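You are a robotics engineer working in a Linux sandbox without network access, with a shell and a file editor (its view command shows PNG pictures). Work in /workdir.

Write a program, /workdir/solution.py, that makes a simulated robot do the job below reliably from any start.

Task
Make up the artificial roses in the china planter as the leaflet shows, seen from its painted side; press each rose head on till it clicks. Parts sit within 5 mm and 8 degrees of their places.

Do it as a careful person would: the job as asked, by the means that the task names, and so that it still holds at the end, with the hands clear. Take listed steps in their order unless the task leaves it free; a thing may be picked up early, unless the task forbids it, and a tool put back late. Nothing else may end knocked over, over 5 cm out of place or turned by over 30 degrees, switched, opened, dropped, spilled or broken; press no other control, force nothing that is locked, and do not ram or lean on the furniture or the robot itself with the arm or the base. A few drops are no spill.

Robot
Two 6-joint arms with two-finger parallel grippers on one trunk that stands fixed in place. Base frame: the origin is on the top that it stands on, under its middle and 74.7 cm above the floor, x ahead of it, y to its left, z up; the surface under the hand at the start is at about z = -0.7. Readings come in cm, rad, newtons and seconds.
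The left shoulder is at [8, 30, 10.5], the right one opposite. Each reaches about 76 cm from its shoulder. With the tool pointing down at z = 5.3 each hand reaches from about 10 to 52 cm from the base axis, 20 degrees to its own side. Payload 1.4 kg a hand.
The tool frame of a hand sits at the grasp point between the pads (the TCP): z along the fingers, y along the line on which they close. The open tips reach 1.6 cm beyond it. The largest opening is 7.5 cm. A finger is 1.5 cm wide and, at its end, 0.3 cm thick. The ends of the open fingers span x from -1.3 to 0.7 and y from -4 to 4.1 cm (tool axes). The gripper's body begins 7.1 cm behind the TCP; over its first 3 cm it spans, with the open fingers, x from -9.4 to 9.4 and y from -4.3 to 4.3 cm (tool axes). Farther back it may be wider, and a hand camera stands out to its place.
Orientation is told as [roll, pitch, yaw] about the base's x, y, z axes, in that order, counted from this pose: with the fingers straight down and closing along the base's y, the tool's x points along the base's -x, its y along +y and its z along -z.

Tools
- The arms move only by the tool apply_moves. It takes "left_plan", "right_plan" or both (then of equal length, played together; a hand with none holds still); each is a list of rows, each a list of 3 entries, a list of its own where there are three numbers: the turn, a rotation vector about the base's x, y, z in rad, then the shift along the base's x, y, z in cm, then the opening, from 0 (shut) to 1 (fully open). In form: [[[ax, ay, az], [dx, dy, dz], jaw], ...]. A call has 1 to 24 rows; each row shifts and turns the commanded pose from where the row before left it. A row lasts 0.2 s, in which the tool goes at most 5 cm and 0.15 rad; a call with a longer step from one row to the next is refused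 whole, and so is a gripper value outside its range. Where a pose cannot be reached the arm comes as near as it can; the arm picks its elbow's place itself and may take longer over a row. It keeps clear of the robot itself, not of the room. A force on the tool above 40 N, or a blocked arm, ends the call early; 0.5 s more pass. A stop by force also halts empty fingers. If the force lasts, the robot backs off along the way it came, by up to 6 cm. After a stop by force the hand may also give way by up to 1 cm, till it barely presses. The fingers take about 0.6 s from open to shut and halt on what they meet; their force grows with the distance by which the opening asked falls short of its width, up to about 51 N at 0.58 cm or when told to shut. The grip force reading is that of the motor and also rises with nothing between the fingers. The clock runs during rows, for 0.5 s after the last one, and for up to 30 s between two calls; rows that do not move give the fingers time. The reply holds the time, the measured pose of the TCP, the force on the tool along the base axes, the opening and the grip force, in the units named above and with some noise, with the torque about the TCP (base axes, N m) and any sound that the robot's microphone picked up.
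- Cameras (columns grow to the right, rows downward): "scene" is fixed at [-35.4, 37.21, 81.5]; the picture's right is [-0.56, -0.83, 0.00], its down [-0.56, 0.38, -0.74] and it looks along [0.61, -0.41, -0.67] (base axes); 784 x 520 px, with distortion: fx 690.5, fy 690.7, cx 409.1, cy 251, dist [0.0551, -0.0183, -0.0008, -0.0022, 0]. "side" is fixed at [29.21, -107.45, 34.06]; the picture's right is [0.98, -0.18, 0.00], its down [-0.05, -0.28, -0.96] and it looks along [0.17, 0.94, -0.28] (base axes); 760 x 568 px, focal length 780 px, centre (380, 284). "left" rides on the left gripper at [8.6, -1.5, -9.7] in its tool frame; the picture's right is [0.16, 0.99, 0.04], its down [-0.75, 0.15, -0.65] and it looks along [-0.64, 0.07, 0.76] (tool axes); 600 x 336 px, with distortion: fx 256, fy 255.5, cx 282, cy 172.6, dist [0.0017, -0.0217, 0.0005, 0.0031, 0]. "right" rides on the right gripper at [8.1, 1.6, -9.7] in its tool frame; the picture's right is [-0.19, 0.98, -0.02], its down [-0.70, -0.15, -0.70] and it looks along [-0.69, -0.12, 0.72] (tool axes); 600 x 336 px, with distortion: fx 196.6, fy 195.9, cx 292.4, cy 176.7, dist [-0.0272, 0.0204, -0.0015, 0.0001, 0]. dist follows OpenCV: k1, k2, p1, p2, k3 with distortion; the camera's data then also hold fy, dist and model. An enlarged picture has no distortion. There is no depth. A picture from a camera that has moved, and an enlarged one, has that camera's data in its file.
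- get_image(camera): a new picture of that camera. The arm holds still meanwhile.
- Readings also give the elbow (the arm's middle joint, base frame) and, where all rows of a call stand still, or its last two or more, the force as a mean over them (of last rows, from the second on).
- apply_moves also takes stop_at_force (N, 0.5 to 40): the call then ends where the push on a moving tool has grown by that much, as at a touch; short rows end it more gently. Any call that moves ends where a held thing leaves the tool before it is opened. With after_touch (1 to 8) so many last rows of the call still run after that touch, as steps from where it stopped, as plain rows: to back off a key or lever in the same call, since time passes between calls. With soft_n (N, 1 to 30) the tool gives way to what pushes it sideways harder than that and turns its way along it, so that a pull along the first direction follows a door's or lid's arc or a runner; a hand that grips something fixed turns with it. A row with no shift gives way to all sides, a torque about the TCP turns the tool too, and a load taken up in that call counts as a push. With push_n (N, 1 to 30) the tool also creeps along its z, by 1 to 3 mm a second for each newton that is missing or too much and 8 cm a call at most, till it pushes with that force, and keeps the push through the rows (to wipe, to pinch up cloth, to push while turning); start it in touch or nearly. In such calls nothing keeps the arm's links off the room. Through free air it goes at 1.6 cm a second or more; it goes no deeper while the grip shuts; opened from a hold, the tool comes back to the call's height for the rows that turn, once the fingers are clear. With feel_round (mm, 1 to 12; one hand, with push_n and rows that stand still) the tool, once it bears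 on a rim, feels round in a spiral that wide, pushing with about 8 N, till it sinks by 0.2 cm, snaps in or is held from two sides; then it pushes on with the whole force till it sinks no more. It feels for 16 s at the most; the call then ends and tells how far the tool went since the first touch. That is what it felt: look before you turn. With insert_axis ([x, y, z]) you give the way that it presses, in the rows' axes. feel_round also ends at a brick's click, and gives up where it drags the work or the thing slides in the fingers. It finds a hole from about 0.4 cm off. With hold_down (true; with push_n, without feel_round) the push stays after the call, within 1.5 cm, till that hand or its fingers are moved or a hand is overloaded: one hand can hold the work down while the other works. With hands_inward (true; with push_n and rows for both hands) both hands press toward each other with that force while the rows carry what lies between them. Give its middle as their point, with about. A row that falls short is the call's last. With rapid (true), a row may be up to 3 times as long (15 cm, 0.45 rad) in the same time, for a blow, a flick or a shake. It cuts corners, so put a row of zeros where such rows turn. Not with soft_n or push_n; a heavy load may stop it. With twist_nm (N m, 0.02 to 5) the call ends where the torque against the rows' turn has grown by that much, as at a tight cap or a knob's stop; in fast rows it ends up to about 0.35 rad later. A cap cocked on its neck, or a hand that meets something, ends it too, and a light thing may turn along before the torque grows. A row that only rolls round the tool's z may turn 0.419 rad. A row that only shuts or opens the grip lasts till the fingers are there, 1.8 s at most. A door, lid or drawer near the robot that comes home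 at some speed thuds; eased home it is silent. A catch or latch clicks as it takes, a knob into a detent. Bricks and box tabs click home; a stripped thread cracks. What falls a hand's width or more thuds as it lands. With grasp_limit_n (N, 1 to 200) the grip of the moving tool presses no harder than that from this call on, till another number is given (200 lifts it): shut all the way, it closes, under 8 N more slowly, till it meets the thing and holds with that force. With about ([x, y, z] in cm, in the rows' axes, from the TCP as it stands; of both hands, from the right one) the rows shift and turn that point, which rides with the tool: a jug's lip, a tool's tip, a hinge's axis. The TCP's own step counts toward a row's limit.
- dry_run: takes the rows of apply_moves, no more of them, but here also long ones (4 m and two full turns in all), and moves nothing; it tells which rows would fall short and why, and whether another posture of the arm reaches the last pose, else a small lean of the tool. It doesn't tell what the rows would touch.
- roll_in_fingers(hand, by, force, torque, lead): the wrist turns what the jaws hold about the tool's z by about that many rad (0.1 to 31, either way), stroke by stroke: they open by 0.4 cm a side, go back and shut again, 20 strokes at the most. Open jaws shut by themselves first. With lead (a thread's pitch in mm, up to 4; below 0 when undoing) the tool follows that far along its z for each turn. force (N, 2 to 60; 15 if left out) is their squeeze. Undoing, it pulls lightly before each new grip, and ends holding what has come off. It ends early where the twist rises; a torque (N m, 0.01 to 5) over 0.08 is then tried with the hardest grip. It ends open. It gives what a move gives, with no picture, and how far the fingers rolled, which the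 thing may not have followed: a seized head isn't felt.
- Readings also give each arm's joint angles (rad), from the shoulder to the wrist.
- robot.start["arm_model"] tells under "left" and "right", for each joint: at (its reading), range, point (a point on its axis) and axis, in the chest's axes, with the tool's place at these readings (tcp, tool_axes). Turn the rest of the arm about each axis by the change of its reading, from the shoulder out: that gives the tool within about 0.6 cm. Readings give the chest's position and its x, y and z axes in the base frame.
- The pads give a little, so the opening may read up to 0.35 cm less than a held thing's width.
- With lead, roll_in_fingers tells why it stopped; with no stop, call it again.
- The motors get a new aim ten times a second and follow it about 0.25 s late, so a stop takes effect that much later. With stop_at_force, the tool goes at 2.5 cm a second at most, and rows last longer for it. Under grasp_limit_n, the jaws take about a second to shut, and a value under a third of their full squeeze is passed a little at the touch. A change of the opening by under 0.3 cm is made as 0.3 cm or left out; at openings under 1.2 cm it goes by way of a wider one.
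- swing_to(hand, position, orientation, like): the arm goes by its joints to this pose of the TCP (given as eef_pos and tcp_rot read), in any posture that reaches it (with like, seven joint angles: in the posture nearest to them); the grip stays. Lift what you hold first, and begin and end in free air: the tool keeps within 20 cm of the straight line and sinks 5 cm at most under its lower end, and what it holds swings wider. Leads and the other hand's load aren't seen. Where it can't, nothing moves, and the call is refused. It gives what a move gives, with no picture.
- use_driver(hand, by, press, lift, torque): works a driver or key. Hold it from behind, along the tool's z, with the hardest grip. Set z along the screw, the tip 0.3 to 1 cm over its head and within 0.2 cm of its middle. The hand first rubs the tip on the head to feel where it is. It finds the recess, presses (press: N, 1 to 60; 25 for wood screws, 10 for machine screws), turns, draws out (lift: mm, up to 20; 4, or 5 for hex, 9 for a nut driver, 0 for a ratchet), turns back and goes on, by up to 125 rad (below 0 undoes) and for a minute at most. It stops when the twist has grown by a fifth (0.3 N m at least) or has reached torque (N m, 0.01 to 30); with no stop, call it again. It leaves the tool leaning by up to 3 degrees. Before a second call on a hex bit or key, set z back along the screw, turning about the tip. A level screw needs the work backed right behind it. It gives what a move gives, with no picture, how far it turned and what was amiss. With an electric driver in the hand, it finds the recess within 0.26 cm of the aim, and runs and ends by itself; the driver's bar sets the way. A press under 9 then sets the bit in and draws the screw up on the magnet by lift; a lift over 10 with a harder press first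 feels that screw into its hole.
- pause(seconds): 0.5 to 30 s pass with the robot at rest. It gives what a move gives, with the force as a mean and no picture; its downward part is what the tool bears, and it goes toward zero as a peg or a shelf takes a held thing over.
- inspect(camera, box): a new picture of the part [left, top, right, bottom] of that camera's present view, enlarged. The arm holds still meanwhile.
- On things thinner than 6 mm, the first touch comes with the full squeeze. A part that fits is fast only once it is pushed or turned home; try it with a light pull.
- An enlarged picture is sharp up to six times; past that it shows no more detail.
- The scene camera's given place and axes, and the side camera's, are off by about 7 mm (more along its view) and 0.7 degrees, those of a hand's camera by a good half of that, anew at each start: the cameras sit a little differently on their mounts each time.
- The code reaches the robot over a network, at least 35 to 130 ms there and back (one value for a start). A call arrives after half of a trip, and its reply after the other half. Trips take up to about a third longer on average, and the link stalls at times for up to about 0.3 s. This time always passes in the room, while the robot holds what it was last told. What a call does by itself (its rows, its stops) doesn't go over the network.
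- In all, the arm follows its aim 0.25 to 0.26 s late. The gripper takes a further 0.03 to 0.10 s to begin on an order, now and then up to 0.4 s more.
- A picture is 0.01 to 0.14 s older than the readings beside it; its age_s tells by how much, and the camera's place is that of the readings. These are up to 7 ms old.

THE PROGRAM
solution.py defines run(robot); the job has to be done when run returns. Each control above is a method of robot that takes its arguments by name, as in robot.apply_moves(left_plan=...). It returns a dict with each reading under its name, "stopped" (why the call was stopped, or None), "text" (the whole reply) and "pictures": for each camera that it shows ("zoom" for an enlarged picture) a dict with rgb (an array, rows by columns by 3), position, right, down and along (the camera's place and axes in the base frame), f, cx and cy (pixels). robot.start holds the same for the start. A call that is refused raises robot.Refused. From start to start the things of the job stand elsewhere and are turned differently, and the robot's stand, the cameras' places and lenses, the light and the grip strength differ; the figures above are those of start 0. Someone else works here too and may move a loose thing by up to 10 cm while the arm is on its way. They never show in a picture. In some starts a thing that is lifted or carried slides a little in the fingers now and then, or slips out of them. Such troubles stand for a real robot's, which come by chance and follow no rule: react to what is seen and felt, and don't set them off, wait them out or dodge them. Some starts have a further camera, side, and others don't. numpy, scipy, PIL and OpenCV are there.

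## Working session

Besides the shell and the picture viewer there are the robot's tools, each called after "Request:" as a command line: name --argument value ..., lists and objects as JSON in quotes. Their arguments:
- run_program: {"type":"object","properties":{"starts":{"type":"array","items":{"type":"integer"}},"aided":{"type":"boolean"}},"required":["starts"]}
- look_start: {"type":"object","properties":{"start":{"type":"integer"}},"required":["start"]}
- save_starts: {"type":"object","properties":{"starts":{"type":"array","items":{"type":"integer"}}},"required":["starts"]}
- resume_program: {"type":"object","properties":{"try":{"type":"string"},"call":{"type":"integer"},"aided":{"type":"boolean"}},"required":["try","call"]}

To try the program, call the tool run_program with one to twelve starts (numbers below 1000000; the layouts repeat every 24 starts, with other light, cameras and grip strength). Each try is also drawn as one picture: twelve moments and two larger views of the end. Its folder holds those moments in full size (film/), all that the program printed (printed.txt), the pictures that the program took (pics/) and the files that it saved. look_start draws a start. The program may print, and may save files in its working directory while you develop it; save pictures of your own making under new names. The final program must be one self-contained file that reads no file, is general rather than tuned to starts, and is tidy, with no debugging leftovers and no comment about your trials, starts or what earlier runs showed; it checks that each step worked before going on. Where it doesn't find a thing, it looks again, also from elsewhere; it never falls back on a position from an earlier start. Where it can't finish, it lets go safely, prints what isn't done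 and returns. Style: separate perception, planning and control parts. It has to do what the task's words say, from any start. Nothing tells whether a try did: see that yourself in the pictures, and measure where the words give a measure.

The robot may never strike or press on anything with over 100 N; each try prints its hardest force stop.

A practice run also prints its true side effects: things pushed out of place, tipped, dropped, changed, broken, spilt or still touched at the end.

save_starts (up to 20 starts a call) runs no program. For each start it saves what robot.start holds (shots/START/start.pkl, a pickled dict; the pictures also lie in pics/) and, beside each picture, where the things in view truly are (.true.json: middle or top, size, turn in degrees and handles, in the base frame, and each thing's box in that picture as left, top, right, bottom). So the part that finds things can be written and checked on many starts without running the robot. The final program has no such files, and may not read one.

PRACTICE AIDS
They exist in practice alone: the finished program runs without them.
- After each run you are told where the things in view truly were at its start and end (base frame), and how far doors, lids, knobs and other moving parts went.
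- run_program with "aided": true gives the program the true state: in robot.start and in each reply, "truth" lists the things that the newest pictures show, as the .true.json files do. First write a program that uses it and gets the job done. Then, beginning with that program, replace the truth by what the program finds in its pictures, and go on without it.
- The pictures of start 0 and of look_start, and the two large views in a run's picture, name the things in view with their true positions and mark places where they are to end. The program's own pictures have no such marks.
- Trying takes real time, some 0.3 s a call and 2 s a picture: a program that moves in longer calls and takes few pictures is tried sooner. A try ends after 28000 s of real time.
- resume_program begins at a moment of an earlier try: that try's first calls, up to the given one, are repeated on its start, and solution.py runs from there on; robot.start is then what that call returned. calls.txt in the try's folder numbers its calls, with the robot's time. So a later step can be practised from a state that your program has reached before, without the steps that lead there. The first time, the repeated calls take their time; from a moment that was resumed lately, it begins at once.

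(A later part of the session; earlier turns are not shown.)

Request:
run_program --starts '[269,270,271,272,273,274,275,276,277,278,279,280]'

```text
start 269: the program ran to its end; ended at 1356 s after 855 calls; force stops 0; side effects: none; picture: runs/064_start269/film.png
truly, at the start (base frame, cm): china planter middle [37.8, -24.8, 2.0], turned -93.0 degrees; stem block middle [17.5, -21.3, 2.2], turned -86.0 degrees; short flower stem middle [41.7, 12.5, 5.5], turned -90.0 degrees; medium flower stem middle [41.8, 0.4, 7.1], turned -90.0 degrees; leaf pair middle [35.0, 7.4, 0.1], turned 166.0 degrees; long flower stem middle [41.4, 16.6, 8.8], turned -90.0 degrees; leaf pair middle [25.3, -6.2, 0.1], turned -101.0 degrees; medium flower stem middle [41.7, 8.3, 7.1], turned -90.0 degrees; leaf pair middle [18.5, 3.2, 0.1], turned 104.0 degrees; short flower stem middle [41.8, 4.4, 5.5], turned -90.0 degrees; yellow rose head middle [9.7, -52.1, 0.9], turned -131.0 degrees; white rose head middle [55.7, -62.5, 0.9], turned 150.0 degrees; blue rose head middle [51.6, -52.2, 0.9], turned 117.0 degrees; red rose head middle [29.5, -67.0, 0.9], turned -169.0 degrees; pink rose head middle [47.0, -30.3, 0.9], turned 33.0 degrees; rose planter leaflet middle [63.3, -20.7, 13.5], turned -92.0 degrees
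truly, at the end (base frame, cm): china planter middle [37.8, -24.8, 2.0], turned -93.0 degrees; stem block middle [37.9, -24.7, 3.2], turned -93.0 degrees; short flower stem middle [38.4, -15.1, 5.9], turned -123.0 degrees; medium flower stem middle [38.1, -19.9, 7.5], turned -138.0 degrees; leaf pair middle [38.0, -19.9, 10.3], turned 86.0 degrees; long flower stem middle [37.9, -24.7, 9.1], turned -138.0 degrees; leaf pair middle [37.5, -29.4, 10.3], turned -94.0 degrees; medium flower stem middle [37.5, -29.4, 7.5], turned -139.0 degrees; leaf pair middle [37.9, -24.6, 13.6], turned 88.0 degrees; short flower stem middle [37.3, -34.4, 5.9], turned -123.0 degrees; yellow rose head middle [38.4, -15.1, 12.3], turned 31.0 degrees; white rose head middle [38.1, -19.9, 15.6], turned -108.0 degrees; blue rose head middle [38.0, -24.6, 18.8], turned 144.0 degrees; red rose head middle [37.5, -29.4, 15.6], turned -80.0 degrees; pink rose head middle [37.3, -34.4, 12.3], turned 90.0 degrees

start 270: the program ran to its end; ended at 1480 s after 931 calls; force stops 0; side effects: none; picture: runs/064_start270/film.png
truly, at the start (base frame, cm): china planter middle [39.4, 4.2, 2.1], turned -109.0 degrees; stem block middle [23.0, 4.7, 2.3], turned -130.0 degrees; short flower stem middle [47.2, 38.2, 5.9], turned -94.0 degrees; medium flower stem middle [46.2, 25.0, 7.7], turned -94.0 degrees; leaf pair middle [20.6, 29.6, 0.0], turned 81.0 degrees; long flower stem middle [47.2, 42.7, 9.4], turned -94.0 degrees; leaf pair middle [17.4, 39.9, 0.0], turned -99.0 degrees; medium flower stem middle [46.8, 33.8, 7.7], turned -94.0 degrees; leaf pair middle [32.9, 55.1, 0.0], turned 65.0 degrees; short flower stem middle [46.5, 29.4, 5.9], turned -94.0 degrees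; blue rose head middle [48.0, -14.7, 0.9], turned 160.0 degrees; yellow rose head middle [47.8, -5.3, 0.9], turned -48.0 degrees; white rose head middle [21.9, -16.2, 0.9], turned -134.0 degrees; red rose head middle [30.7, -30.2, 1.9], turned 96.0 degrees; pink rose head middle [30.7, -36.9, 1.9], turned 130.0 degrees; rose planter leaflet middle [66.8, 3.3, 11.8], turned -89.0 degrees
truly, at the end (base frame, cm): china planter middle [39.4, 4.2, 2.1], turned -109.0 degrees; stem block middle [39.5, 4.2, 3.3], turned -109.0 degrees; short flower stem middle [36.0, -5.8, 6.3], turned -125.0 degrees; medium flower stem middle [41.1, 9.1, 8.1], turned -124.0 degrees; leaf pair middle [37.8, -0.8, 11.2], turned 71.0 degrees; long flower stem middle [39.5, 4.1, 9.9], turned -155.0 degrees; leaf pair middle [39.5, 4.1, 14.7], turned -109.0 degrees; medium flower stem middle [37.7, -0.8, 8.1], turned 23.0 degrees; leaf pair middle [41.0, 9.2, 11.2], turned 68.0 degrees; short flower stem middle [42.8, 14.1, 6.3], turned -109.0 degrees; blue rose head middle [42.8, 14.1, 13.3], turned -139.0 degrees; yellow rose head middle [41.1, 9.1, 16.9], turned -171.0 degrees; white rose head middle [39.5, 4.1, 20.5], turned -121.0 degrees; red rose head middle [37.7, -0.8, 16.9], turned -173.0 degrees; pink rose head middle [36.0, -5.8, 13.3], turned -103.0 degrees

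start 271: the program ran to its end; ended at 1634 s after 1036 calls; force stops 0; side effects: none; picture: runs/064_start271/film.png
truly, at the start (base frame, cm): china planter middle [39.2, 7.6, 2.7], turned -71.0 degrees; stem block middle [20.3, 23.4, 2.9], turned 87.0 degrees; short flower stem middle [40.6, 36.4, 6.2], turned -90.0 degrees; medium flower stem middle [40.5, 23.9, 7.8], turned -90.0 degrees; leaf pair middle [55.6, 42.2, 0.8], turned 152.0 degrees; long flower stem middle [40.3, 40.4, 9.5], turned -90.0 degrees; leaf pair middle [29.9, 49.7, 0.8], turned -36.0 degrees; medium flower stem middle [40.6, 32.3, 7.8], turned -90.0 degrees; leaf pair middle [53.3, 30.3, 0.8], turned -104.0 degrees; short flower stem middle [40.6, 28.2, 6.2], turned -90.0 degrees; blue rose head middle [17.4, -21.1, 1.6], turned 87.0 degrees; yellow rose head middle [43.8, -21.5, 1.6], turned -128.0 degrees; white rose head middle [33.1, -46.3, 1.6], turned -34.0 degrees; red rose head middle [47.9, -37.0, 1.6], turned 173.0 degrees; pink rose head middle [17.3, -28.3, 1.6], turned -20.0 degrees; rose planter leaflet middle [60.7, 2.7, 12.8], turned -82.0 degrees
truly, at the end (base frame, cm): china planter middle [39.2, 7.6, 2.7], turned -71.0 degrees; stem block middle [39.2, 7.5, 3.9], turned 109.0 degrees; short flower stem middle [42.3, -1.6, 6.6], turned -163.0 degrees; medium flower stem middle [37.6, 12.2, 8.2], turned -147.0 degrees; leaf pair middle [40.7, 3.1, 11.1], turned 111.0 degrees; long flower stem middle [39.1, 7.4, 9.9], turned -132.0 degrees; leaf pair middle [37.6, 12.2, 11.1], turned -72.0 degrees; medium flower stem middle [40.7, 3.0, 8.2], turned -146.0 degrees; leaf pair middle [39.1, 7.5, 14.3], turned -73.0 degrees; short flower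 stem middle [36.1, 16.7, 6.6], turned -103.0 degrees; blue rose head middle [36.1, 16.7, 13.0], turned 113.0 degrees; yellow rose head middle [37.7, 12.2, 16.3], turned -82.0 degrees; white rose head middle [39.1, 7.5, 19.6], turned 47.0 degrees; red rose head middle [40.7, 3.0, 16.3], turned -107.0 degrees; pink rose head middle [42.3, -1.6, 13.0], turned 60.0 degrees

start 272: the program ran to its end; ended at 1363 s after 896 calls; force stops 0; side effects: none; picture: runs/064_start272/film.png
truly, at the start (base frame, cm): china planter middle [29.3, 5.0, 1.8], turned -118.0 degrees; stem block middle [23.8, 22.6, 2.0], turned 59.0 degrees; short flower stem middle [53.3, 29.7, 5.1], turned -121.0 degrees; medium flower stem middle [49.3, 23.1, 6.7], turned -121.0 degrees; leaf pair middle [36.6, 25.2, 0.0], turned 177.0 degrees; long flower stem middle [57.1, 36.5, 8.3], turned -121.0 degrees; leaf pair middle [69.6, 32.9, 0.0], turned 169.0 degrees; medium flower stem middle [55.4, 33.0, 6.7], turned -121.0 degrees; leaf pair middle [27.1, 48.2, 0.0], turned 177.0 degrees; short flower stem middle [51.3, 26.4, 5.1], turned -121.0 degrees; yellow rose head middle [18.7, -21.2, 1.7], turned 91.0 degrees; red rose head middle [44.6, 5.9, 0.7], turned -32.0 degrees; white rose head middle [35.2, -7.5, 0.7], turned 11.0 degrees; pink rose head middle [41.9, -24.5, 0.7], turned 113.0 degrees; blue rose head middle [-0.5, -10.9, 0.7], turned 116.0 degrees; rose planter leaflet middle [59.8, -2.0, 13.1], turned -123.0 degrees
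truly, at the end (base frame, cm): china planter middle [29.2, 5.0, 1.8], turned -118.0 degrees; stem block middle [29.3, 5.0, 2.9], turned 61.0 degrees; short flower stem middle [24.8, -3.1, 5.5], turned -149.0 degrees; medium flower stem middle [31.5, 9.0, 7.1], turned -138.0 degrees; leaf pair middle [27.0, 1.0, 9.8], turned -119.0 degrees; long flower stem middle [29.2, 5.0, 8.6], turned -148.0 degrees; leaf pair middle [29.2, 4.9, 12.9], turned 63.0 degrees; medium flower stem middle [27.1, 1.0, 7.1], turned -149.0 degrees; leaf pair middle [31.6, 9.1, 9.8], turned 61.0 degrees; short flower stem middle [33.6, 13.1, 5.5], turned -148.0 degrees; yellow rose head middle [33.6, 13.1, 11.7], turned 76.0 degrees; red rose head middle [31.5, 9.0, 14.8], turned -63.0 degrees; white rose head middle [29.2, 5.0, 18.0], turned -33.0 degrees; pink rose head middle [27.1, 1.0, 14.8], turned 131.0 degrees; blue rose head middle [24.8, -3.1, 11.7], turned 102.0 degrees

start 273: the program ran to its end; ended at 1364 s after 853 calls; force stops 0; side effects: none; picture: runs/064_start273/film.png
truly, at the start (base frame, cm): china planter middle [48.2, 18.9, 2.3], turned -89.0 degrees; stem block middle [31.2, 24.0, 2.5], turned 79.0 degrees; short flower stem middle [50.7, 55.2, 6.0], turned -96.0 degrees; medium flower stem middle [49.7, 46.7, 7.7], turned -96.0 degrees; leaf pair middle [41.6, 64.2, 0.3], turned -73.0 degrees; long flower stem middle [50.8, 59.4, 9.4], turned -96.0 degrees; leaf pair middle [14.4, 41.2, 0.3], turned -133.0 degrees; medium flower stem middle [50.2, 50.9, 7.7], turned -96.0 degrees; leaf pair middle [35.3, 46.4, 1.3], turned -92.0 degrees; short flower stem middle [49.2, 42.5, 6.0], turned -96.0 degrees; blue rose head middle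 [49.6, -8.0, 1.2], turned 128.0 degrees; pink rose head middle [39.5, -3.3, 2.2], turned -100.0 degrees; red rose head middle [35.7, -29.4, 1.2], turned -8.0 degrees; yellow rose head middle [41.1, -16.3, 2.2], turned 134.0 degrees; white rose head middle [25.2, -3.0, 1.2], turned -59.0 degrees
truly, at the end (base frame, cm): china planter middle [48.2, 18.9, 2.3], turned -89.0 degrees; stem block middle [48.2, 18.8, 3.5], turned -89.0 degrees; short flower stem middle [48.5, 8.6, 6.4], turned -120.0 degrees; medium flower stem middle [48.1, 23.8, 8.1], turned -164.0 degrees; leaf pair middle [48.4, 13.7, 11.0], turned -90.0 degrees; long flower stem middle [48.1, 18.7, 9.8], turned -150.0 degrees; leaf pair middle [48.1, 18.7, 14.5], turned 92.0 degrees; medium flower stem middle [48.4, 13.7, 8.1], turned -121.0 degrees; leaf pair middle [48.1, 23.8, 11.0], turned -89.0 degrees; short flower stem middle [48.0, 28.9, 6.4], turned -118.0 degrees; blue rose head middle [48.0, 28.9, 13.1], turned 144.0 degrees; pink rose head middle [48.1, 23.8, 16.5], turned -99.0 degrees; red rose head middle [48.1, 18.7, 20.0], turned 51.0 degrees; yellow rose head middle [48.4, 13.7, 16.5], turned 120.0 degrees; white rose head middle [48.5, 8.6, 13.1], turned -52.0 degrees

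start 274: the program ran to its end; ended at 1304 s after 866 calls; force stops 0; side effects: none; picture: runs/064_start274/film.png
truly, at the start (base frame, cm): china planter middle [43.8, -1.7, 2.9], turned 84.0 degrees; stem block middle [16.8, -11.4, 3.1], turned 90.0 degrees; short flower stem middle [43.2, 30.4, 6.7], turned -95.0 degrees; medium flower stem middle [42.5, 21.7, 8.4], turned -95.0 degrees; leaf pair middle [49.2, 20.4, 0.9], turned -27.0 degrees; long flower stem middle [43.3, 34.8, 10.2], turned -95.0 degrees; leaf pair middle [31.3, 35.2, 1.9], turned 78.0 degrees; medium flower stem middle [42.9, 26.0, 8.4], turned -95.0 degrees; leaf pair middle [30.3, 3.8, 0.9], turned -90.0 degrees; short flower stem middle [42.2, 17.3, 6.7], turned -95.0 degrees; blue rose head middle [39.5, -47.6, 1.7], turned -32.0 degrees; pink rose head middle [31.9, -33.1, 2.8], turned -162.0 degrees; red rose head middle [27.5, -39.5, 2.8], turned 31.0 degrees; yellow rose head middle [29.9, -3.7, 1.7], turned -20.0 degrees; white rose head middle [46.0, -35.1, 1.7], turned -61.0 degrees; rose planter leaflet middle [62.9, -4.6, 12.9], turned -92.0 degrees
truly, at the end (base frame, cm): china planter middle [43.8, -1.7, 2.9], turned 84.0 degrees; stem block middle [43.8, -1.7, 4.2], turned 85.0 degrees; short flower stem middle [44.9, 8.6, 7.1], turned -124.0 degrees; medium flower stem middle [43.3, -6.9, 8.9], turned -141.0 degrees; leaf pair middle [43.8, -1.7, 15.5], turned -94.0 degrees; long flower stem middle [43.8, -1.7, 10.6], turned -125.0 degrees; leaf pair middle [44.2, 3.6, 11.9], turned 84.0 degrees; medium flower stem middle [44.3, 3.5, 8.9], turned -171.0 degrees; leaf pair middle [43.2, -6.9, 11.9], turned -96.0 degrees; short flower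 stem middle [42.8, -12.0, 7.1], turned -95.0 degrees; blue rose head middle [42.8, -12.0, 14.0], turned 26.0 degrees; pink rose head middle [43.3, -6.9, 17.6], turned -137.0 degrees; red rose head middle [43.8, -1.7, 21.1], turned 113.0 degrees; yellow rose head middle [44.3, 3.5, 17.6], turned -57.0 degrees; white rose head middle [44.9, 8.6, 14.0], turned 10.0 degrees

start 275: the program ran to its end; ended at 2265 s after 1418 calls; force stops 0; side effects: none; picture: runs/064_start275/film.png
truly, at the start (base frame, cm): china planter middle [34.5, -10.6, 2.4], turned -94.0 degrees; stem block middle [18.5, -9.7, 2.6], turned -87.0 degrees; short flower stem middle [44.3, 25.0, 6.1], turned -96.0 degrees; medium flower stem middle [43.4, 16.3, 7.9], turned -96.0 degrees; leaf pair middle [26.8, 37.9, 0.4], turned 104.0 degrees; long flower stem middle [44.5, 29.3, 9.6], turned -96.0 degrees; leaf pair middle [28.8, 10.9, 0.4], turned 27.0 degrees; medium flower stem middle [42.9, 12.0, 7.9], turned -96.0 degrees; leaf pair middle [46.5, 2.7, 0.4], turned 167.0 degrees; short flower stem middle [43.9, 20.6, 6.1], turned -96.0 degrees; yellow rose head middle [15.9, -35.0, 1.2], turned 125.0 degrees; white rose head middle [45.7, -36.4, 1.2], turned -86.0 degrees; blue rose head middle [32.1, -38.9, 2.2], turned 144.0 degrees; red rose head middle [34.7, -30.3, 2.2], turned 80.0 degrees; pink rose head middle [25.7, -59.9, 1.2], turned 117.0 degrees; rose planter leaflet middle [62.5, -9.9, 12.7], turned -98.0 degrees
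truly, at the end (base frame, cm): china planter middle [34.5, -10.5, 2.4], turned -94.0 degrees; stem block middle [34.5, -10.5, 3.6], turned -94.0 degrees; short flower stem middle [33.7, -20.9, 6.5], turned -110.0 degrees; medium flower stem middle [34.8, -5.3, 8.3], turned -141.0 degrees; leaf pair middle [34.4, -10.5, 14.9], turned -96.0 degrees; long flower stem middle [34.5, -10.5, 10.1], turned -140.0 degrees; leaf pair middle [34.8, -5.4, 11.3], turned 84.0 degrees; medium flower stem middle [34.2, -15.6, 8.3], turned -50.0 degrees; leaf pair middle [34.2, -15.6, 11.3], turned 86.0 degrees; short flower stem middle [35.3, -0.2, 6.5], turned -126.0 degrees; yellow rose head middle [35.3, -0.2, 13.4], turned -82.0 degrees; white rose head middle [34.7, -5.4, 17.0], turned 26.0 degrees; blue rose head middle [34.5, -10.5, 20.5], turned -132.0 degrees; red rose head middle [34.2, -15.6, 17.0], turned 53.0 degrees; pink rose head middle [33.7, -20.9, 13.4], turned -97.0 degrees

start 276: the program ran to its end; ended at 1619 s after 1016 calls; force stops 0; side effects: none; picture: runs/064_start276/film.png
truly, at the start (base frame, cm): china planter middle [49.4, 2.5, 2.4], turned 113.0 degrees; stem block middle [27.9, 0.6, 2.6], turned -77.0 degrees; short flower stem middle [38.3, 34.0, 5.9], turned -81.0 degrees; medium flower stem middle [40.2, 21.6, 7.6], turned -81.0 degrees; leaf pair middle [51.8, 38.1, 0.4], turned 45.0 degrees; long flower stem middle [37.3, 38.0, 9.3], turned -81.0 degrees; leaf pair middle [36.4, 11.9, 0.4], turned -16.0 degrees; medium flower stem middle [38.9, 29.8, 7.6], turned -81.0 degrees; leaf pair middle [18.3, 7.0, 0.4], turned -14.0 degrees; short flower stem middle [39.6, 25.7, 5.9], turned -81.0 degrees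; yellow rose head middle [37.9, -21.9, 2.2], turned -40.0 degrees; blue rose head middle [35.4, -52.6, 1.2], turned -35.0 degrees; red rose head middle [14.0, -5.8, 1.2], turned 127.0 degrees; white rose head middle [37.0, -9.9, 1.2], turned -67.0 degrees; pink rose head middle [24.4, -31.3, 1.2], turned -123.0 degrees; rose planter leaflet middle [65.8, 10.9, 12.0], turned -80.0 degrees
truly, at the end (base frame, cm): china planter middle [49.4, 2.5, 2.4], turned 113.0 degrees; stem block middle [49.4, 2.4, 3.5], turned -67.0 degrees; short flower stem middle [45.6, 11.6, 6.3], turned -142.0 degrees; medium flower stem middle [51.3, -2.1, 8.0], turned -70.0 degrees; leaf pair middle [49.4, 2.5, 14.3], turned 114.0 degrees; long flower stem middle [49.4, 2.5, 9.7], turned -123.0 degrees; leaf pair middle [51.3, -2.2, 10.9], turned -71.0 degrees; medium flower stem middle [47.5, 7.1, 8.0], turned -141.0 degrees; leaf pair middle [47.5, 7.1, 10.9], turned 113.0 degrees; short flower stem middle [53.2, -6.6, 6.3], turned -97.0 degrees; yellow rose head middle [53.2, -6.6, 12.9], turned -46.0 degrees; blue rose head middle [51.3, -2.1, 16.3], turned 62.0 degrees; red rose head middle [49.4, 2.5, 19.7], turned 168.0 degrees; white rose head middle [47.5, 7.1, 16.3], turned -55.0 degrees; pink rose head middle [45.6, 11.6, 12.9], turned 9.0 degrees

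start 277: the program ran to its end; ended at 1689 s after 1008 calls; force stops 0; side effects: none; picture: runs/064_start277/film.png
truly, at the start (base frame, cm): china planter middle [34.7, 10.6, 2.7], turned -42.0 degrees; stem block middle [12.4, 5.9, 2.9], turned 108.0 degrees; short flower stem middle [34.1, 31.6, 6.6], turned -76.0 degrees; medium flower stem middle [30.9, 44.6, 8.4], turned -76.0 degrees; leaf pair middle [31.7, 57.7, 0.7], turned -18.0 degrees; long flower stem middle [29.4, 48.4, 10.2], turned -76.0 degrees; leaf pair middle [37.6, 35.0, 0.6], turned -168.0 degrees; medium flower stem middle [33.0, 35.9, 8.4], turned -76.0 degrees; leaf pair middle [18.3, 40.7, 1.7], turned 28.0 degrees; short flower stem middle [32.0, 40.3, 6.6], turned -76.0 degrees; blue rose head middle [55.5, -8.0, 1.5], turned 158.0 degrees; yellow rose head middle [42.3, -40.0, 1.5], turned 80.0 degrees; white rose head middle [36.3, -14.0, 2.5], turned -89.0 degrees; red rose head middle [23.3, -21.8, 1.5], turned -98.0 degrees; pink rose head middle [52.4, -32.0, 1.5], turned 68.0 degrees
truly, at the end (base frame, cm): china planter middle [35.2, 17.6, 2.7], turned -42.0 degrees; stem block middle [35.2, 17.5, 4.0], turned 138.0 degrees; short flower stem middle [43.1, 10.3, 7.0], turned -102.0 degrees; medium flower stem middle [39.1, 13.9, 8.8], turned -132.0 degrees; leaf pair middle [35.2, 17.6, 15.6], turned -42.0 degrees; long flower stem middle [35.2, 17.5, 10.7], turned -117.0 degrees; leaf pair middle [39.1, 13.9, 12.0], turned -39.0 degrees; medium flower stem middle [31.2, 21.2, 8.8], turned -133.0 degrees; leaf pair middle [31.2, 21.1, 12.0], turned -43.0 degrees; short flower stem middle [27.2, 24.8, 7.0], turned -134.0 degrees; blue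 rose head middle [27.2, 24.8, 14.2], turned -161.0 degrees; yellow rose head middle [31.2, 21.2, 17.8], turned -139.0 degrees; white rose head middle [35.2, 17.6, 21.5], turned -60.0 degrees; red rose head middle [39.1, 13.9, 17.8], turned -49.0 degrees; pink rose head middle [43.1, 10.3, 14.2], turned 132.0 degrees

start 278: the program ran to its end; ended at 1436 s after 883 calls; force stops 0; side effects: none; picture: runs/064_start278/film.png
truly, at the start (base frame, cm): china planter middle [28.5, 19.4, 2.1], turned -96.0 degrees; stem block middle [13.4, -12.6, 2.3], turned 109.0 degrees; short flower stem middle [27.8, 50.0, 5.5], turned -81.0 degrees; medium flower stem middle [29.7, 38.4, 7.1], turned -81.0 degrees; leaf pair middle [38.2, 55.0, 0.3], turned -143.0 degrees; long flower stem middle [26.9, 53.8, 8.7], turned -81.0 degrees; leaf pair middle [17.2, 21.5, 0.3], turned -153.0 degrees; medium flower stem middle [28.4, 46.1, 7.1], turned -81.0 degrees; leaf pair middle [20.4, 44.6, 0.3], turned 101.0 degrees; short flower stem middle [29.1, 42.3, 5.5], turned -81.0 degrees; yellow rose head middle [51.8, -4.0, 1.1], turned 75.0 degrees; blue rose head middle [38.2, -2.1, 1.1], turned 34.0 degrees; red rose head middle [43.2, -30.6, 1.1], turned 29.0 degrees; white rose head middle [49.8, -16.3, 1.1], turned 174.0 degrees; pink rose head middle [7.9, 8.8, 1.1], turned 71.0 degrees
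truly, at the end (base frame, cm): china planter middle [28.5, 19.4, 2.1], turned -96.0 degrees; stem block middle [28.5, 19.4, 3.3], turned 83.0 degrees; short flower stem middle [29.5, 28.7, 5.9], turned -127.0 degrees; medium flower stem middle [28.0, 14.8, 7.4], turned -96.0 degrees; leaf pair middle [29.0, 24.0, 10.2], turned -96.0 degrees; long flower stem middle [28.4, 19.3, 9.0], turned -171.0 degrees; leaf pair middle [28.0, 14.8, 10.2], turned -98.0 degrees; medium flower stem middle [29.0, 24.0, 7.4], turned -125.0 degrees; leaf pair middle [28.4, 19.2, 13.3], turned 83.0 degrees; short flower stem middle [27.5, 10.1, 5.9], turned 177.0 degrees; yellow rose head middle [29.5, 28.7, 12.1], turned 71.0 degrees; blue rose head middle [29.0, 24.0, 15.2], turned -1.0 degrees; red rose head middle [28.4, 19.3, 18.4], turned 126.0 degrees; white rose head middle [28.0, 14.8, 15.2], turned -132.0 degrees; pink rose head middle [27.5, 10.1, 12.1], turned -9.0 degrees

start 279: the program ran to its end; ended at 1792 s after 1047 calls; force stops 0; side effects: none; picture: runs/064_start279/film.png
truly, at the start (base frame, cm): china planter middle [41.0, -4.7, 3.0], turned -94.0 degrees; stem block middle [22.8, -10.6, 3.2], turned -115.0 degrees; short flower stem middle [38.8, 26.3, 6.8], turned -81.0 degrees; medium flower stem middle [41.0, 13.4, 8.6], turned -81.0 degrees; leaf pair middle [32.3, 37.6, 1.0], turned -91.0 degrees; long flower stem middle [38.8, 30.4, 10.4], turned -81.0 degrees; leaf pair middle [49.6, 4.6, 1.0], turned 0.0 degrees; medium flower stem middle [39.7, 22.2, 8.6], turned -81.0 degrees; leaf pair middle [15.4, 16.2, 1.0], turned 178.0 degrees; short flower stem middle [40.2, 17.5, 6.8], turned -81.0 degrees; blue rose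 head middle [52.5, -14.5, 1.8], turned 69.0 degrees; pink rose head middle [56.3, -37.6, 1.8], turned 166.0 degrees; white rose head middle [26.6, -32.7, 1.8], turned -54.0 degrees; yellow rose head middle [46.7, -38.9, 2.9], turned -93.0 degrees; red rose head middle [39.2, -47.3, 2.9], turned 113.0 degrees; rose planter leaflet middle [66.6, -2.8, 13.8], turned -82.0 degrees
truly, at the end (base frame, cm): china planter middle [41.0, -4.7, 3.0], turned -94.0 degrees; stem block middle [40.9, -4.8, 4.3], turned -94.0 degrees; short flower stem middle [41.7, 5.8, 7.3], turned -108.0 degrees; medium flower stem middle [41.4, 0.4, 9.1], turned -101.0 degrees; leaf pair middle [41.4, 0.3, 12.2], turned -94.0 degrees; long flower stem middle [41.0, -4.7, 10.9], turned -124.0 degrees; leaf pair middle [41.0, -4.7, 15.8], turned 87.0 degrees; medium flower stem middle [40.7, -10.0, 9.1], turned -109.0 degrees; leaf pair middle [40.7, -10.0, 12.2], turned 86.0 degrees; short flower stem middle [40.3, -15.3, 7.3], turned -80.0 degrees; blue rose head middle [41.7, 5.8, 14.3], turned 64.0 degrees; pink rose head middle [41.4, 0.2, 17.9], turned -132.0 degrees; white rose head middle [19.0, -6.7, 1.8], turned -126.0 degrees; yellow rose head middle [40.6, -10.0, 17.9], turned -24.0 degrees; red rose head middle [40.3, -15.3, 14.3], turned -164.0 degrees
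The roses are not made up: the fingers missed the white rose
Not done: the white rose is not in its place

start 280: the program ran to its end; ended at 1499 s after 980 calls; force stops 0; side effects: none; picture: runs/064_start280/film.png
truly, at the start (base frame, cm): china planter middle [35.2, 10.8, 2.2], turned 102.0 degrees; stem block middle [23.6, 6.9, 2.4], turned 90.0 degrees; short flower stem middle [40.3, 45.0, 5.9], turned -86.0 degrees; medium flower stem middle [41.1, 32.3, 7.6], turned -86.0 degrees; leaf pair middle [16.5, 43.5, 0.3], turned -173.0 degrees; long flower stem middle [39.8, 49.2, 9.3], turned -86.0 degrees; leaf pair middle [44.3, 59.8, 0.3], turned -20.0 degrees; medium flower stem middle [40.6, 40.8, 7.6], turned -86.0 degrees; leaf pair middle [18.0, 30.3, 0.3], turned -48.0 degrees; short flower stem middle [40.9, 36.6, 5.9], turned -86.0 degrees; blue rose head middle [28.8, -39.5, 1.1], turned -180.0 degrees; pink rose head middle [34.3, -14.3, 2.1], turned 153.0 degrees; white rose head middle [42.2, -15.0, 2.1], turned -90.0 degrees; yellow rose head middle [45.9, -3.6, 1.1], turned -161.0 degrees; red rose head middle [17.9, -12.6, 1.1], turned 76.0 degrees; rose planter leaflet middle [64.2, -1.3, 12.9], turned -82.0 degrees
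truly, at the end (base frame, cm): china planter middle [35.2, 10.8, 2.2], turned 102.0 degrees; stem block middle [35.2, 10.8, 3.4], turned 102.0 degrees; short flower stem middle [33.1, 20.6, 6.3], turned -123.0 degrees; medium flower stem middle [36.3, 5.9, 8.0], turned -153.0 degrees; leaf pair middle [34.0, 15.8, 10.9], turned 102.0 degrees; long flower stem middle [35.2, 10.9, 9.7], turned -153.0 degrees; leaf pair middle [36.3, 5.9, 10.9], turned -79.0 degrees; medium flower stem middle [34.1, 15.7, 8.0], turned -153.0 degrees; leaf pair middle [35.2, 10.9, 14.3], turned -77.0 degrees; short flower stem middle [37.3, 1.0, 6.3], turned -165.0 degrees; blue rose head middle [37.3, 1.0, 12.9], turned 170.0 degrees; pink rose head middle [36.3, 5.9, 16.4], turned 133.0 degrees; white rose head middle [35.2, 10.9, 19.8], turned -93.0 degrees; yellow rose head middle [34.1, 15.7, 16.4], turned 138.0 degrees; red rose head middle [33.1, 20.6, 12.9], turned 103.0 degrees
```

```bash
cd /workdir && ls runs/064_start279 && tail -150 runs/064_start279/calls.txt | cut -c1-220; ls runs/064_start279/pics | tail -40
```

```text
calls.txt
film
film.png
pics
printed.txt
solution.py
898 1437.1 s inspect
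899 1439.7 s apply_moves
900 1439.8 s inspect
901 1443.3 s apply_moves
902 1443.5 s inspect
903 1454.1 s apply_moves
904 1459.3 s apply_moves
905 1460.9 s apply_moves
906 1461.0 s inspect
907 1462.7 s apply_moves
908 1463.8 s apply_moves
909 1465.4 s apply_moves
910 1466.6 s apply_moves
911 1467.6 s apply_moves
912 1473.0 s apply_moves
913 1473.9 s swing_to
914 1474.7 s swing_to
915 1476.3 s apply_moves
916 1478.0 s apply_moves
917 1479.6 s apply_moves
918 1484.4 s apply_moves
919 1484.5 s inspect
920 1488.4 s apply_moves
921 1488.5 s inspect
922 1496.2 s apply_moves
923 1499.6 s apply_moves
924 1501.0 s apply_moves
925 1501.1 s inspect
926 1502.8 s apply_moves
927 1504.4 s apply_moves
928 1505.7 s apply_moves
929 1511.1 s apply_moves
930 1511.9 s swing_to
931 1512.7 s swing_to
932 1514.3 s apply_moves
933 1515.9 s apply_moves
934 1517.5 s apply_moves
935 1523.0 s apply_moves
936 1523.2 s inspect
937 1527.0 s apply_moves
938 1527.1 s inspect
939 1532.1 s apply_moves
940 1532.2 s inspect
941 1536.7 s apply_moves
942 1536.8 s inspect
943 1544.6 s apply_moves
944 1548.7 s apply_moves
945 1550.1 s apply_moves
946 1550.2 s inspect
947 1551.9 s apply_moves
948 1553.5 s apply_moves
949 1554.7 s apply_moves
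950 1555.8 s apply_moves
951 1561.2 s apply_moves
952 1562.0 s swing_to
953 1562.8 s swing_to
954 1564.5 s apply_moves
955 1566.1 s apply_moves
956 1567.7 s apply_moves
957 1571.5 s apply_moves
958 1571.7 s inspect
959 1574.7 s apply_moves
960 1574.8 s inspect
961 1581.5 s apply_moves
962 1583.8 s apply_moves
963 1585.2 s apply_moves
964 1585.3 s inspect
965 1587.0 s apply_moves
966 1588.6 s apply_moves
967 1589.9 s apply_moves
968 1595.3 s apply_moves
969 1596.1 s swing_to
970 1596.9 s swing_to
971 1598.5 s apply_moves
972 1600.2 s apply_moves
973 1601.8 s apply_moves
974 1606.2 s apply_moves
975 1606.3 s inspect
976 1610.4 s apply_moves
977 1610.5 s inspect
978 1615.5 s apply_moves
979 1615.6 s inspect
980 1620.8 s apply_moves
981 1620.9 s inspect
982 1632.4 s apply_moves
983 1636.4 s apply_moves
984 1637.8 s apply_moves
985 1638.0 s inspect
986 1639.7 s apply_moves
987 1641.3 s apply_moves
988 1642.5 s apply_moves
989 1643.5 s apply_moves
990 1649.0 s apply_moves
991 1649.8 s swing_to
992 1650.6 s swing_to
993 1652.2 s apply_moves
994 1653.8 s apply_moves
995 1655.5 s apply_moves
996 1659.3 s apply_moves
997 1659.5 s inspect
998 1662.5 s apply_moves
999 1662.6 s inspect
1000 1670.0 s apply_moves
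1001 1671.6 s apply_moves
1002 1671.7 s inspect
1003 1673.4 s apply_moves
1004 1675.0 s apply_moves
1005 1676.2 s apply_moves
1006 1681.6 s apply_moves
1007 1682.5 s swing_to
1008 1683.3 s swing_to
1009 1684.9 s apply_moves
1010 1686.5 s apply_moves
1011 1688.1 s apply_moves
1012 1692.0 s apply_moves
1013 1692.1 s inspect
1014 1696.6 s apply_moves
1015 1696.7 s inspect
1016 1699.3 s apply_moves
1017 1699.4 s inspect
1018 1705.2 s apply_moves
1019 1705.3 s inspect
1020 1736.5 s apply_moves
1021 1737.7 s apply_moves
1022 1741.7 s apply_moves
1023 1743.3 s apply_moves
1024 1743.4 s inspect
1025 1745.1 s apply_moves
1026 1746.8 s apply_moves
1027 1748.0 s apply_moves
1028 1753.6 s apply_moves
1029 1754.4 s swing_to
1030 1755.3 s swing_to
1031 1756.9 s apply_moves
1032 1758.5 s apply_moves
1033 1760.1 s apply_moves
1034 1765.4 s apply_moves
1035 1765.5 s inspect
1036 1768.0 s apply_moves
1037 1768.1 s inspect
1038 1774.0 s apply_moves
1039 1775.6 s apply_moves
1040 1775.8 s inspect
1041 1777.4 s apply_moves
1042 1779.0 s apply_moves
1043 1780.3 s apply_moves
1044 1781.3 s apply_moves
1045 1782.1 s apply_moves
1046 1787.7 s apply_moves
1047 1792.2 s apply_moves
898_zoom.json
898_zoom.png
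913_zoom.json
913_zoom.png
915_zoom.json
915_zoom.png
917_zoom.json
917_zoom.png
919_zoom.json
919_zoom.png
923_zoom.json
923_zoom.png
936_zoom.json
936_zoom.png
938_zoom.json
938_zoom.png
942_zoom.json
942_zoom.png
954_zoom.json
954_zoom.png
956_zoom.json
956_zoom.png
958_zoom.json
958_zoom.png
960_zoom.json
960_zoom.png
964_zoom.json
964_zoom.png
978_zoom.json
978_zoom.png
980_zoom.json
980_zoom.png
984_zoom.json
984_zoom.png
995_zoom.json
995_zoom.png
997_zoom.json
997_zoom.png
999_zoom.json
999_zoom.png
```

View /workdir/runs/064_start279/film.png

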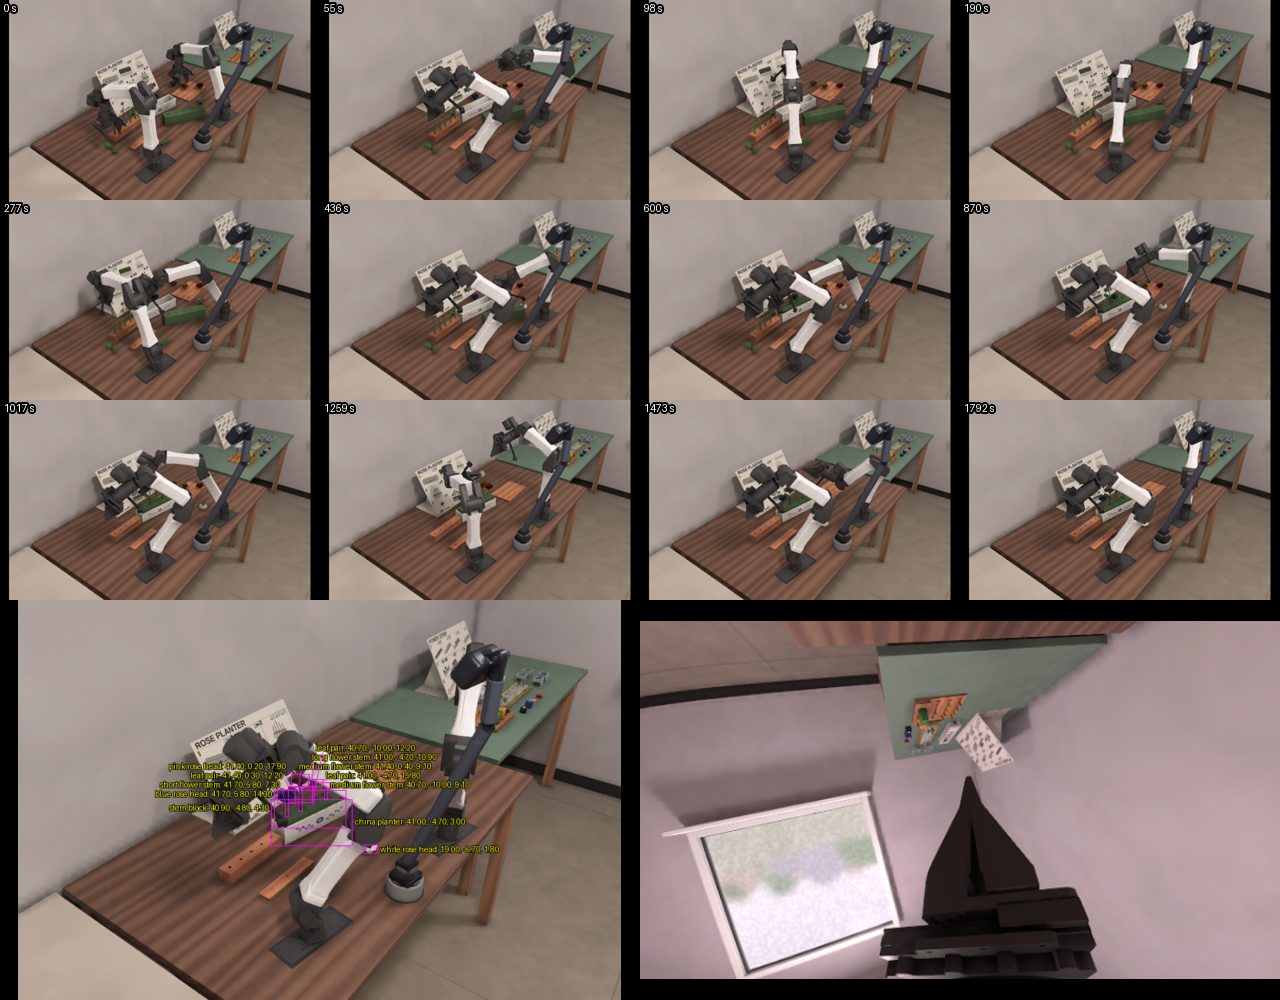

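```bash
cd /workdir && cat dev/show.py; ls runs/064_start279/pics | sort -n | tail -80 | grep png | tr '\n' ' '; ls src; wc -l src/*; grep -n swing_to runs/064_start*/calls.txt | cut -c1-80
```

```text
exec(open('dev/L.py').read())
def crop(v,P,r,size=330):
    c=v.project(P[None])[0]; k=size/(2*r*v.pixels_per_cm(P)); M=np.array([[k,0,size/2-k*c[0]],[0,k,size/2-k*c[1]]])
    w=View(dict(rgb=cv2.warpAffine(v.rgb,M,(size,size),flags=cv2.INTER_CUBIC),f=v.f*k,cx=k*v.centre[0]+M[0,2]+.5,cy=k*v.centre[1]+M[1,2]+.5),v.camera,v.hand,v.balls,v.wedges)
    w.rgb=np.uint8(255*(w.rgb/255.)**.7); return w
def show(run,calls,r=None,size=330):
    ims=[]
    for c,n,get in snaps(run):
        if c not in calls or n not in('fit','fit_joint'): continue
        a=get(); I=a[0]; n=='fit_joint' and a[1].hold(a[2].part); [getattr(I,n)(*a[1:]) for _ in range(int(os.environ.get('N',1)))]
        parts,views,P=([a[1]],a[2],a[1].middle) if n=='fit' else ([a[2].part,a[2].base],a[3],a[2].part.foot+.5*UP)
        for v in views:
            w=crop(v,P,r or (2.2 if n!='fit' else length(parts[0].extent()-P).max()+2.5),size); im=w.rgb.copy(); w.centre=w.centre+DRIFT.get(v.camera.tobytes(),0)*w.pixels_per_cm(P)
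            for p,col in zip(parts,((255,0,255),(255,255,0))):
                Q=p.at(p.shape.edges(p.local(w.eye))[0]); Q=Q[w.shows(Q,0,I.station.wedges())]
                for u in w.project(Q): cv2.circle(im,tuple(int(k) for k in np.round(u*8)),8,col,-1,cv2.LINE_AA,3)
                if p.kind=='rose': cv2.polylines(im,[cv2.convexHull(w.project(p.at(revolved(*PETALS))).astype(np.int32))],True,col,1)
            im=np.ascontiguousarray(im[::-1,::-1]) if w.camera[2,1]>0 else im
            cv2.putText(im,f'{c}{v.hand[0]}',(3,14),0,.5,(255,255,255),1); ims.append(im)
    return ims
if __name__=='__main__':
    ims=[]; r=float(os.environ.get('R',0)); size=int(os.environ.get('S',330))
    for arg in sys.argv[1:]:
        run,cs=arg.split(':'); ims+=show(run,[int(c) for c in cs.split(',')],r,size)
    save(ims,min(1320//size,len(ims)))
913_zoom.png 915_zoom.png 917_zoom.png 919_zoom.png 923_zoom.png 936_zoom.png 938_zoom.png 942_zoom.png 954_zoom.png 956_zoom.png 958_zoom.png 960_zoom.png 964_zoom.png 978_zoom.png 980_zoom.png 984_zoom.png 995_zoom.png 997_zoom.png 999_zoom.png 1001_zoom.png 1005_zoom.png 1018_zoom.png 1020_zoom.png 1024_zoom.png 1035_zoom.png 1037_zoom.png 1039_zoom.png 1041_zoom.png 1046_zoom.png 1058_zoom.png 1060_zoom.png 1063_zoom.png 1074_zoom.png 1076_zoom.png 1078_zoom.png 1080_zoom.png 1086_zoom.png 1097_zoom.png 1099_zoom.png 1102_zoom.png 00_head.py
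10_geom.py
12_body.py
15_kit.py
20_view.py
25_leaflet.py
30_colour.py
32_fit.py
34_survey.py
40_space.py
45_grasp.py
60_arm.py
65_station.py
70_inspect.py
75_skills.py
    30 src/00_head.py
   189 src/10_geom.py
    63 src/12_body.py
   177 src/15_kit.py
    76 src/20_view.py
   203 src/25_leaflet.py
    83 src/30_colour.py
   278 src/32_fit.py
   167 src/34_survey.py
   222 src/40_space.py
   429 src/45_grasp.py
   270 src/60_arm.py
   223 src/65_station.py
   284 src/70_inspect.py
   422 src/75_skills.py
  3116 total
runs/064_start272/calls.txt:583:583 883.9 s swing_to
runs/064_start272/calls.txt:587:587 889.7 s swing_to
runs/064_start274/calls.txt:507:507 791.0 s swing_to
runs/064_start274/calls.txt:511:511 796.5 s swing_to
runs/064_start275/calls.txt:836:836 1370.2 s swing_to
runs/064_start275/calls.txt:837:837 1371.0 s swing_to
runs/064_start275/calls.txt:882:882 1419.1 s swing_to
runs/064_start275/calls.txt:883:883 1419.9 s swing_to
runs/064_start275/calls.txt:953:953 1535.6 s swing_to
runs/064_start275/calls.txt:954:954 1536.4 s swing_to
runs/064_start275/calls.txt:1107:1107 1753.7 s swing_to
runs/064_start275/calls.txt:1108:1108 1754.5 s swing_to
runs/064_start279/calls.txt:489:489 790.1 s swing_to
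runs/064_start279/calls.txt:490:490 790.9 s swing_to
runs/064_start279/calls.txt:491:491 791.7 s swing_to
runs/064_start279/calls.txt:495:495 797.4 s swing_to
runs/064_start279/calls.txt:823:823 1285.6 s swing_to
runs/064_start279/calls.txt:824:824 1286.4 s swing_to
runs/064_start279/calls.txt:825:825 1287.2 s swing_to
runs/064_start279/calls.txt:829:829 1293.3 s swing_to
runs/064_start279/calls.txt:850:850 1336.5 s swing_to
runs/064_start279/calls.txt:851:851 1337.3 s swing_to
runs/064_start279/calls.txt:872:872 1386.0 s swing_to
runs/064_start279/calls.txt:873:873 1386.8 s swing_to
runs/064_start279/calls.txt:890:890 1423.0 s swing_to
runs/064_start279/calls.txt:891:891 1423.8 s swing_to
runs/064_start279/calls.txt:913:913 1473.9 s swing_to
runs/064_start279/calls.txt:914:914 1474.7 s swing_to
runs/064_start279/calls.txt:930:930 1511.9 s swing_to
runs/064_start279/calls.txt:931:931 1512.7 s swing_to
runs/064_start279/calls.txt:952:952 1562.0 s swing_to
runs/064_start279/calls.txt:953:953 1562.8 s swing_to
runs/064_start279/calls.txt:969:969 1596.1 s swing_to
runs/064_start279/calls.txt:970:970 1596.9 s swing_to
runs/064_start279/calls.txt:991:991 1649.8 s swing_to
runs/064_start279/calls.txt:992:992 1650.6 s swing_to
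runs/064_start279/calls.txt:1007:1007 1682.5 s swing_to
runs/064_start279/calls.txt:1008:1008 1683.3 s swing_to
runs/064_start279/calls.txt:1029:1029 1754.4 s swing_to
runs/064_start279/calls.txt:1030:1030 1755.3 s swing_to
runs/064_start280/calls.txt:629:629 941.7 s swing_to
runs/064_start280/calls.txt:630:630 942.5 s swing_to
```

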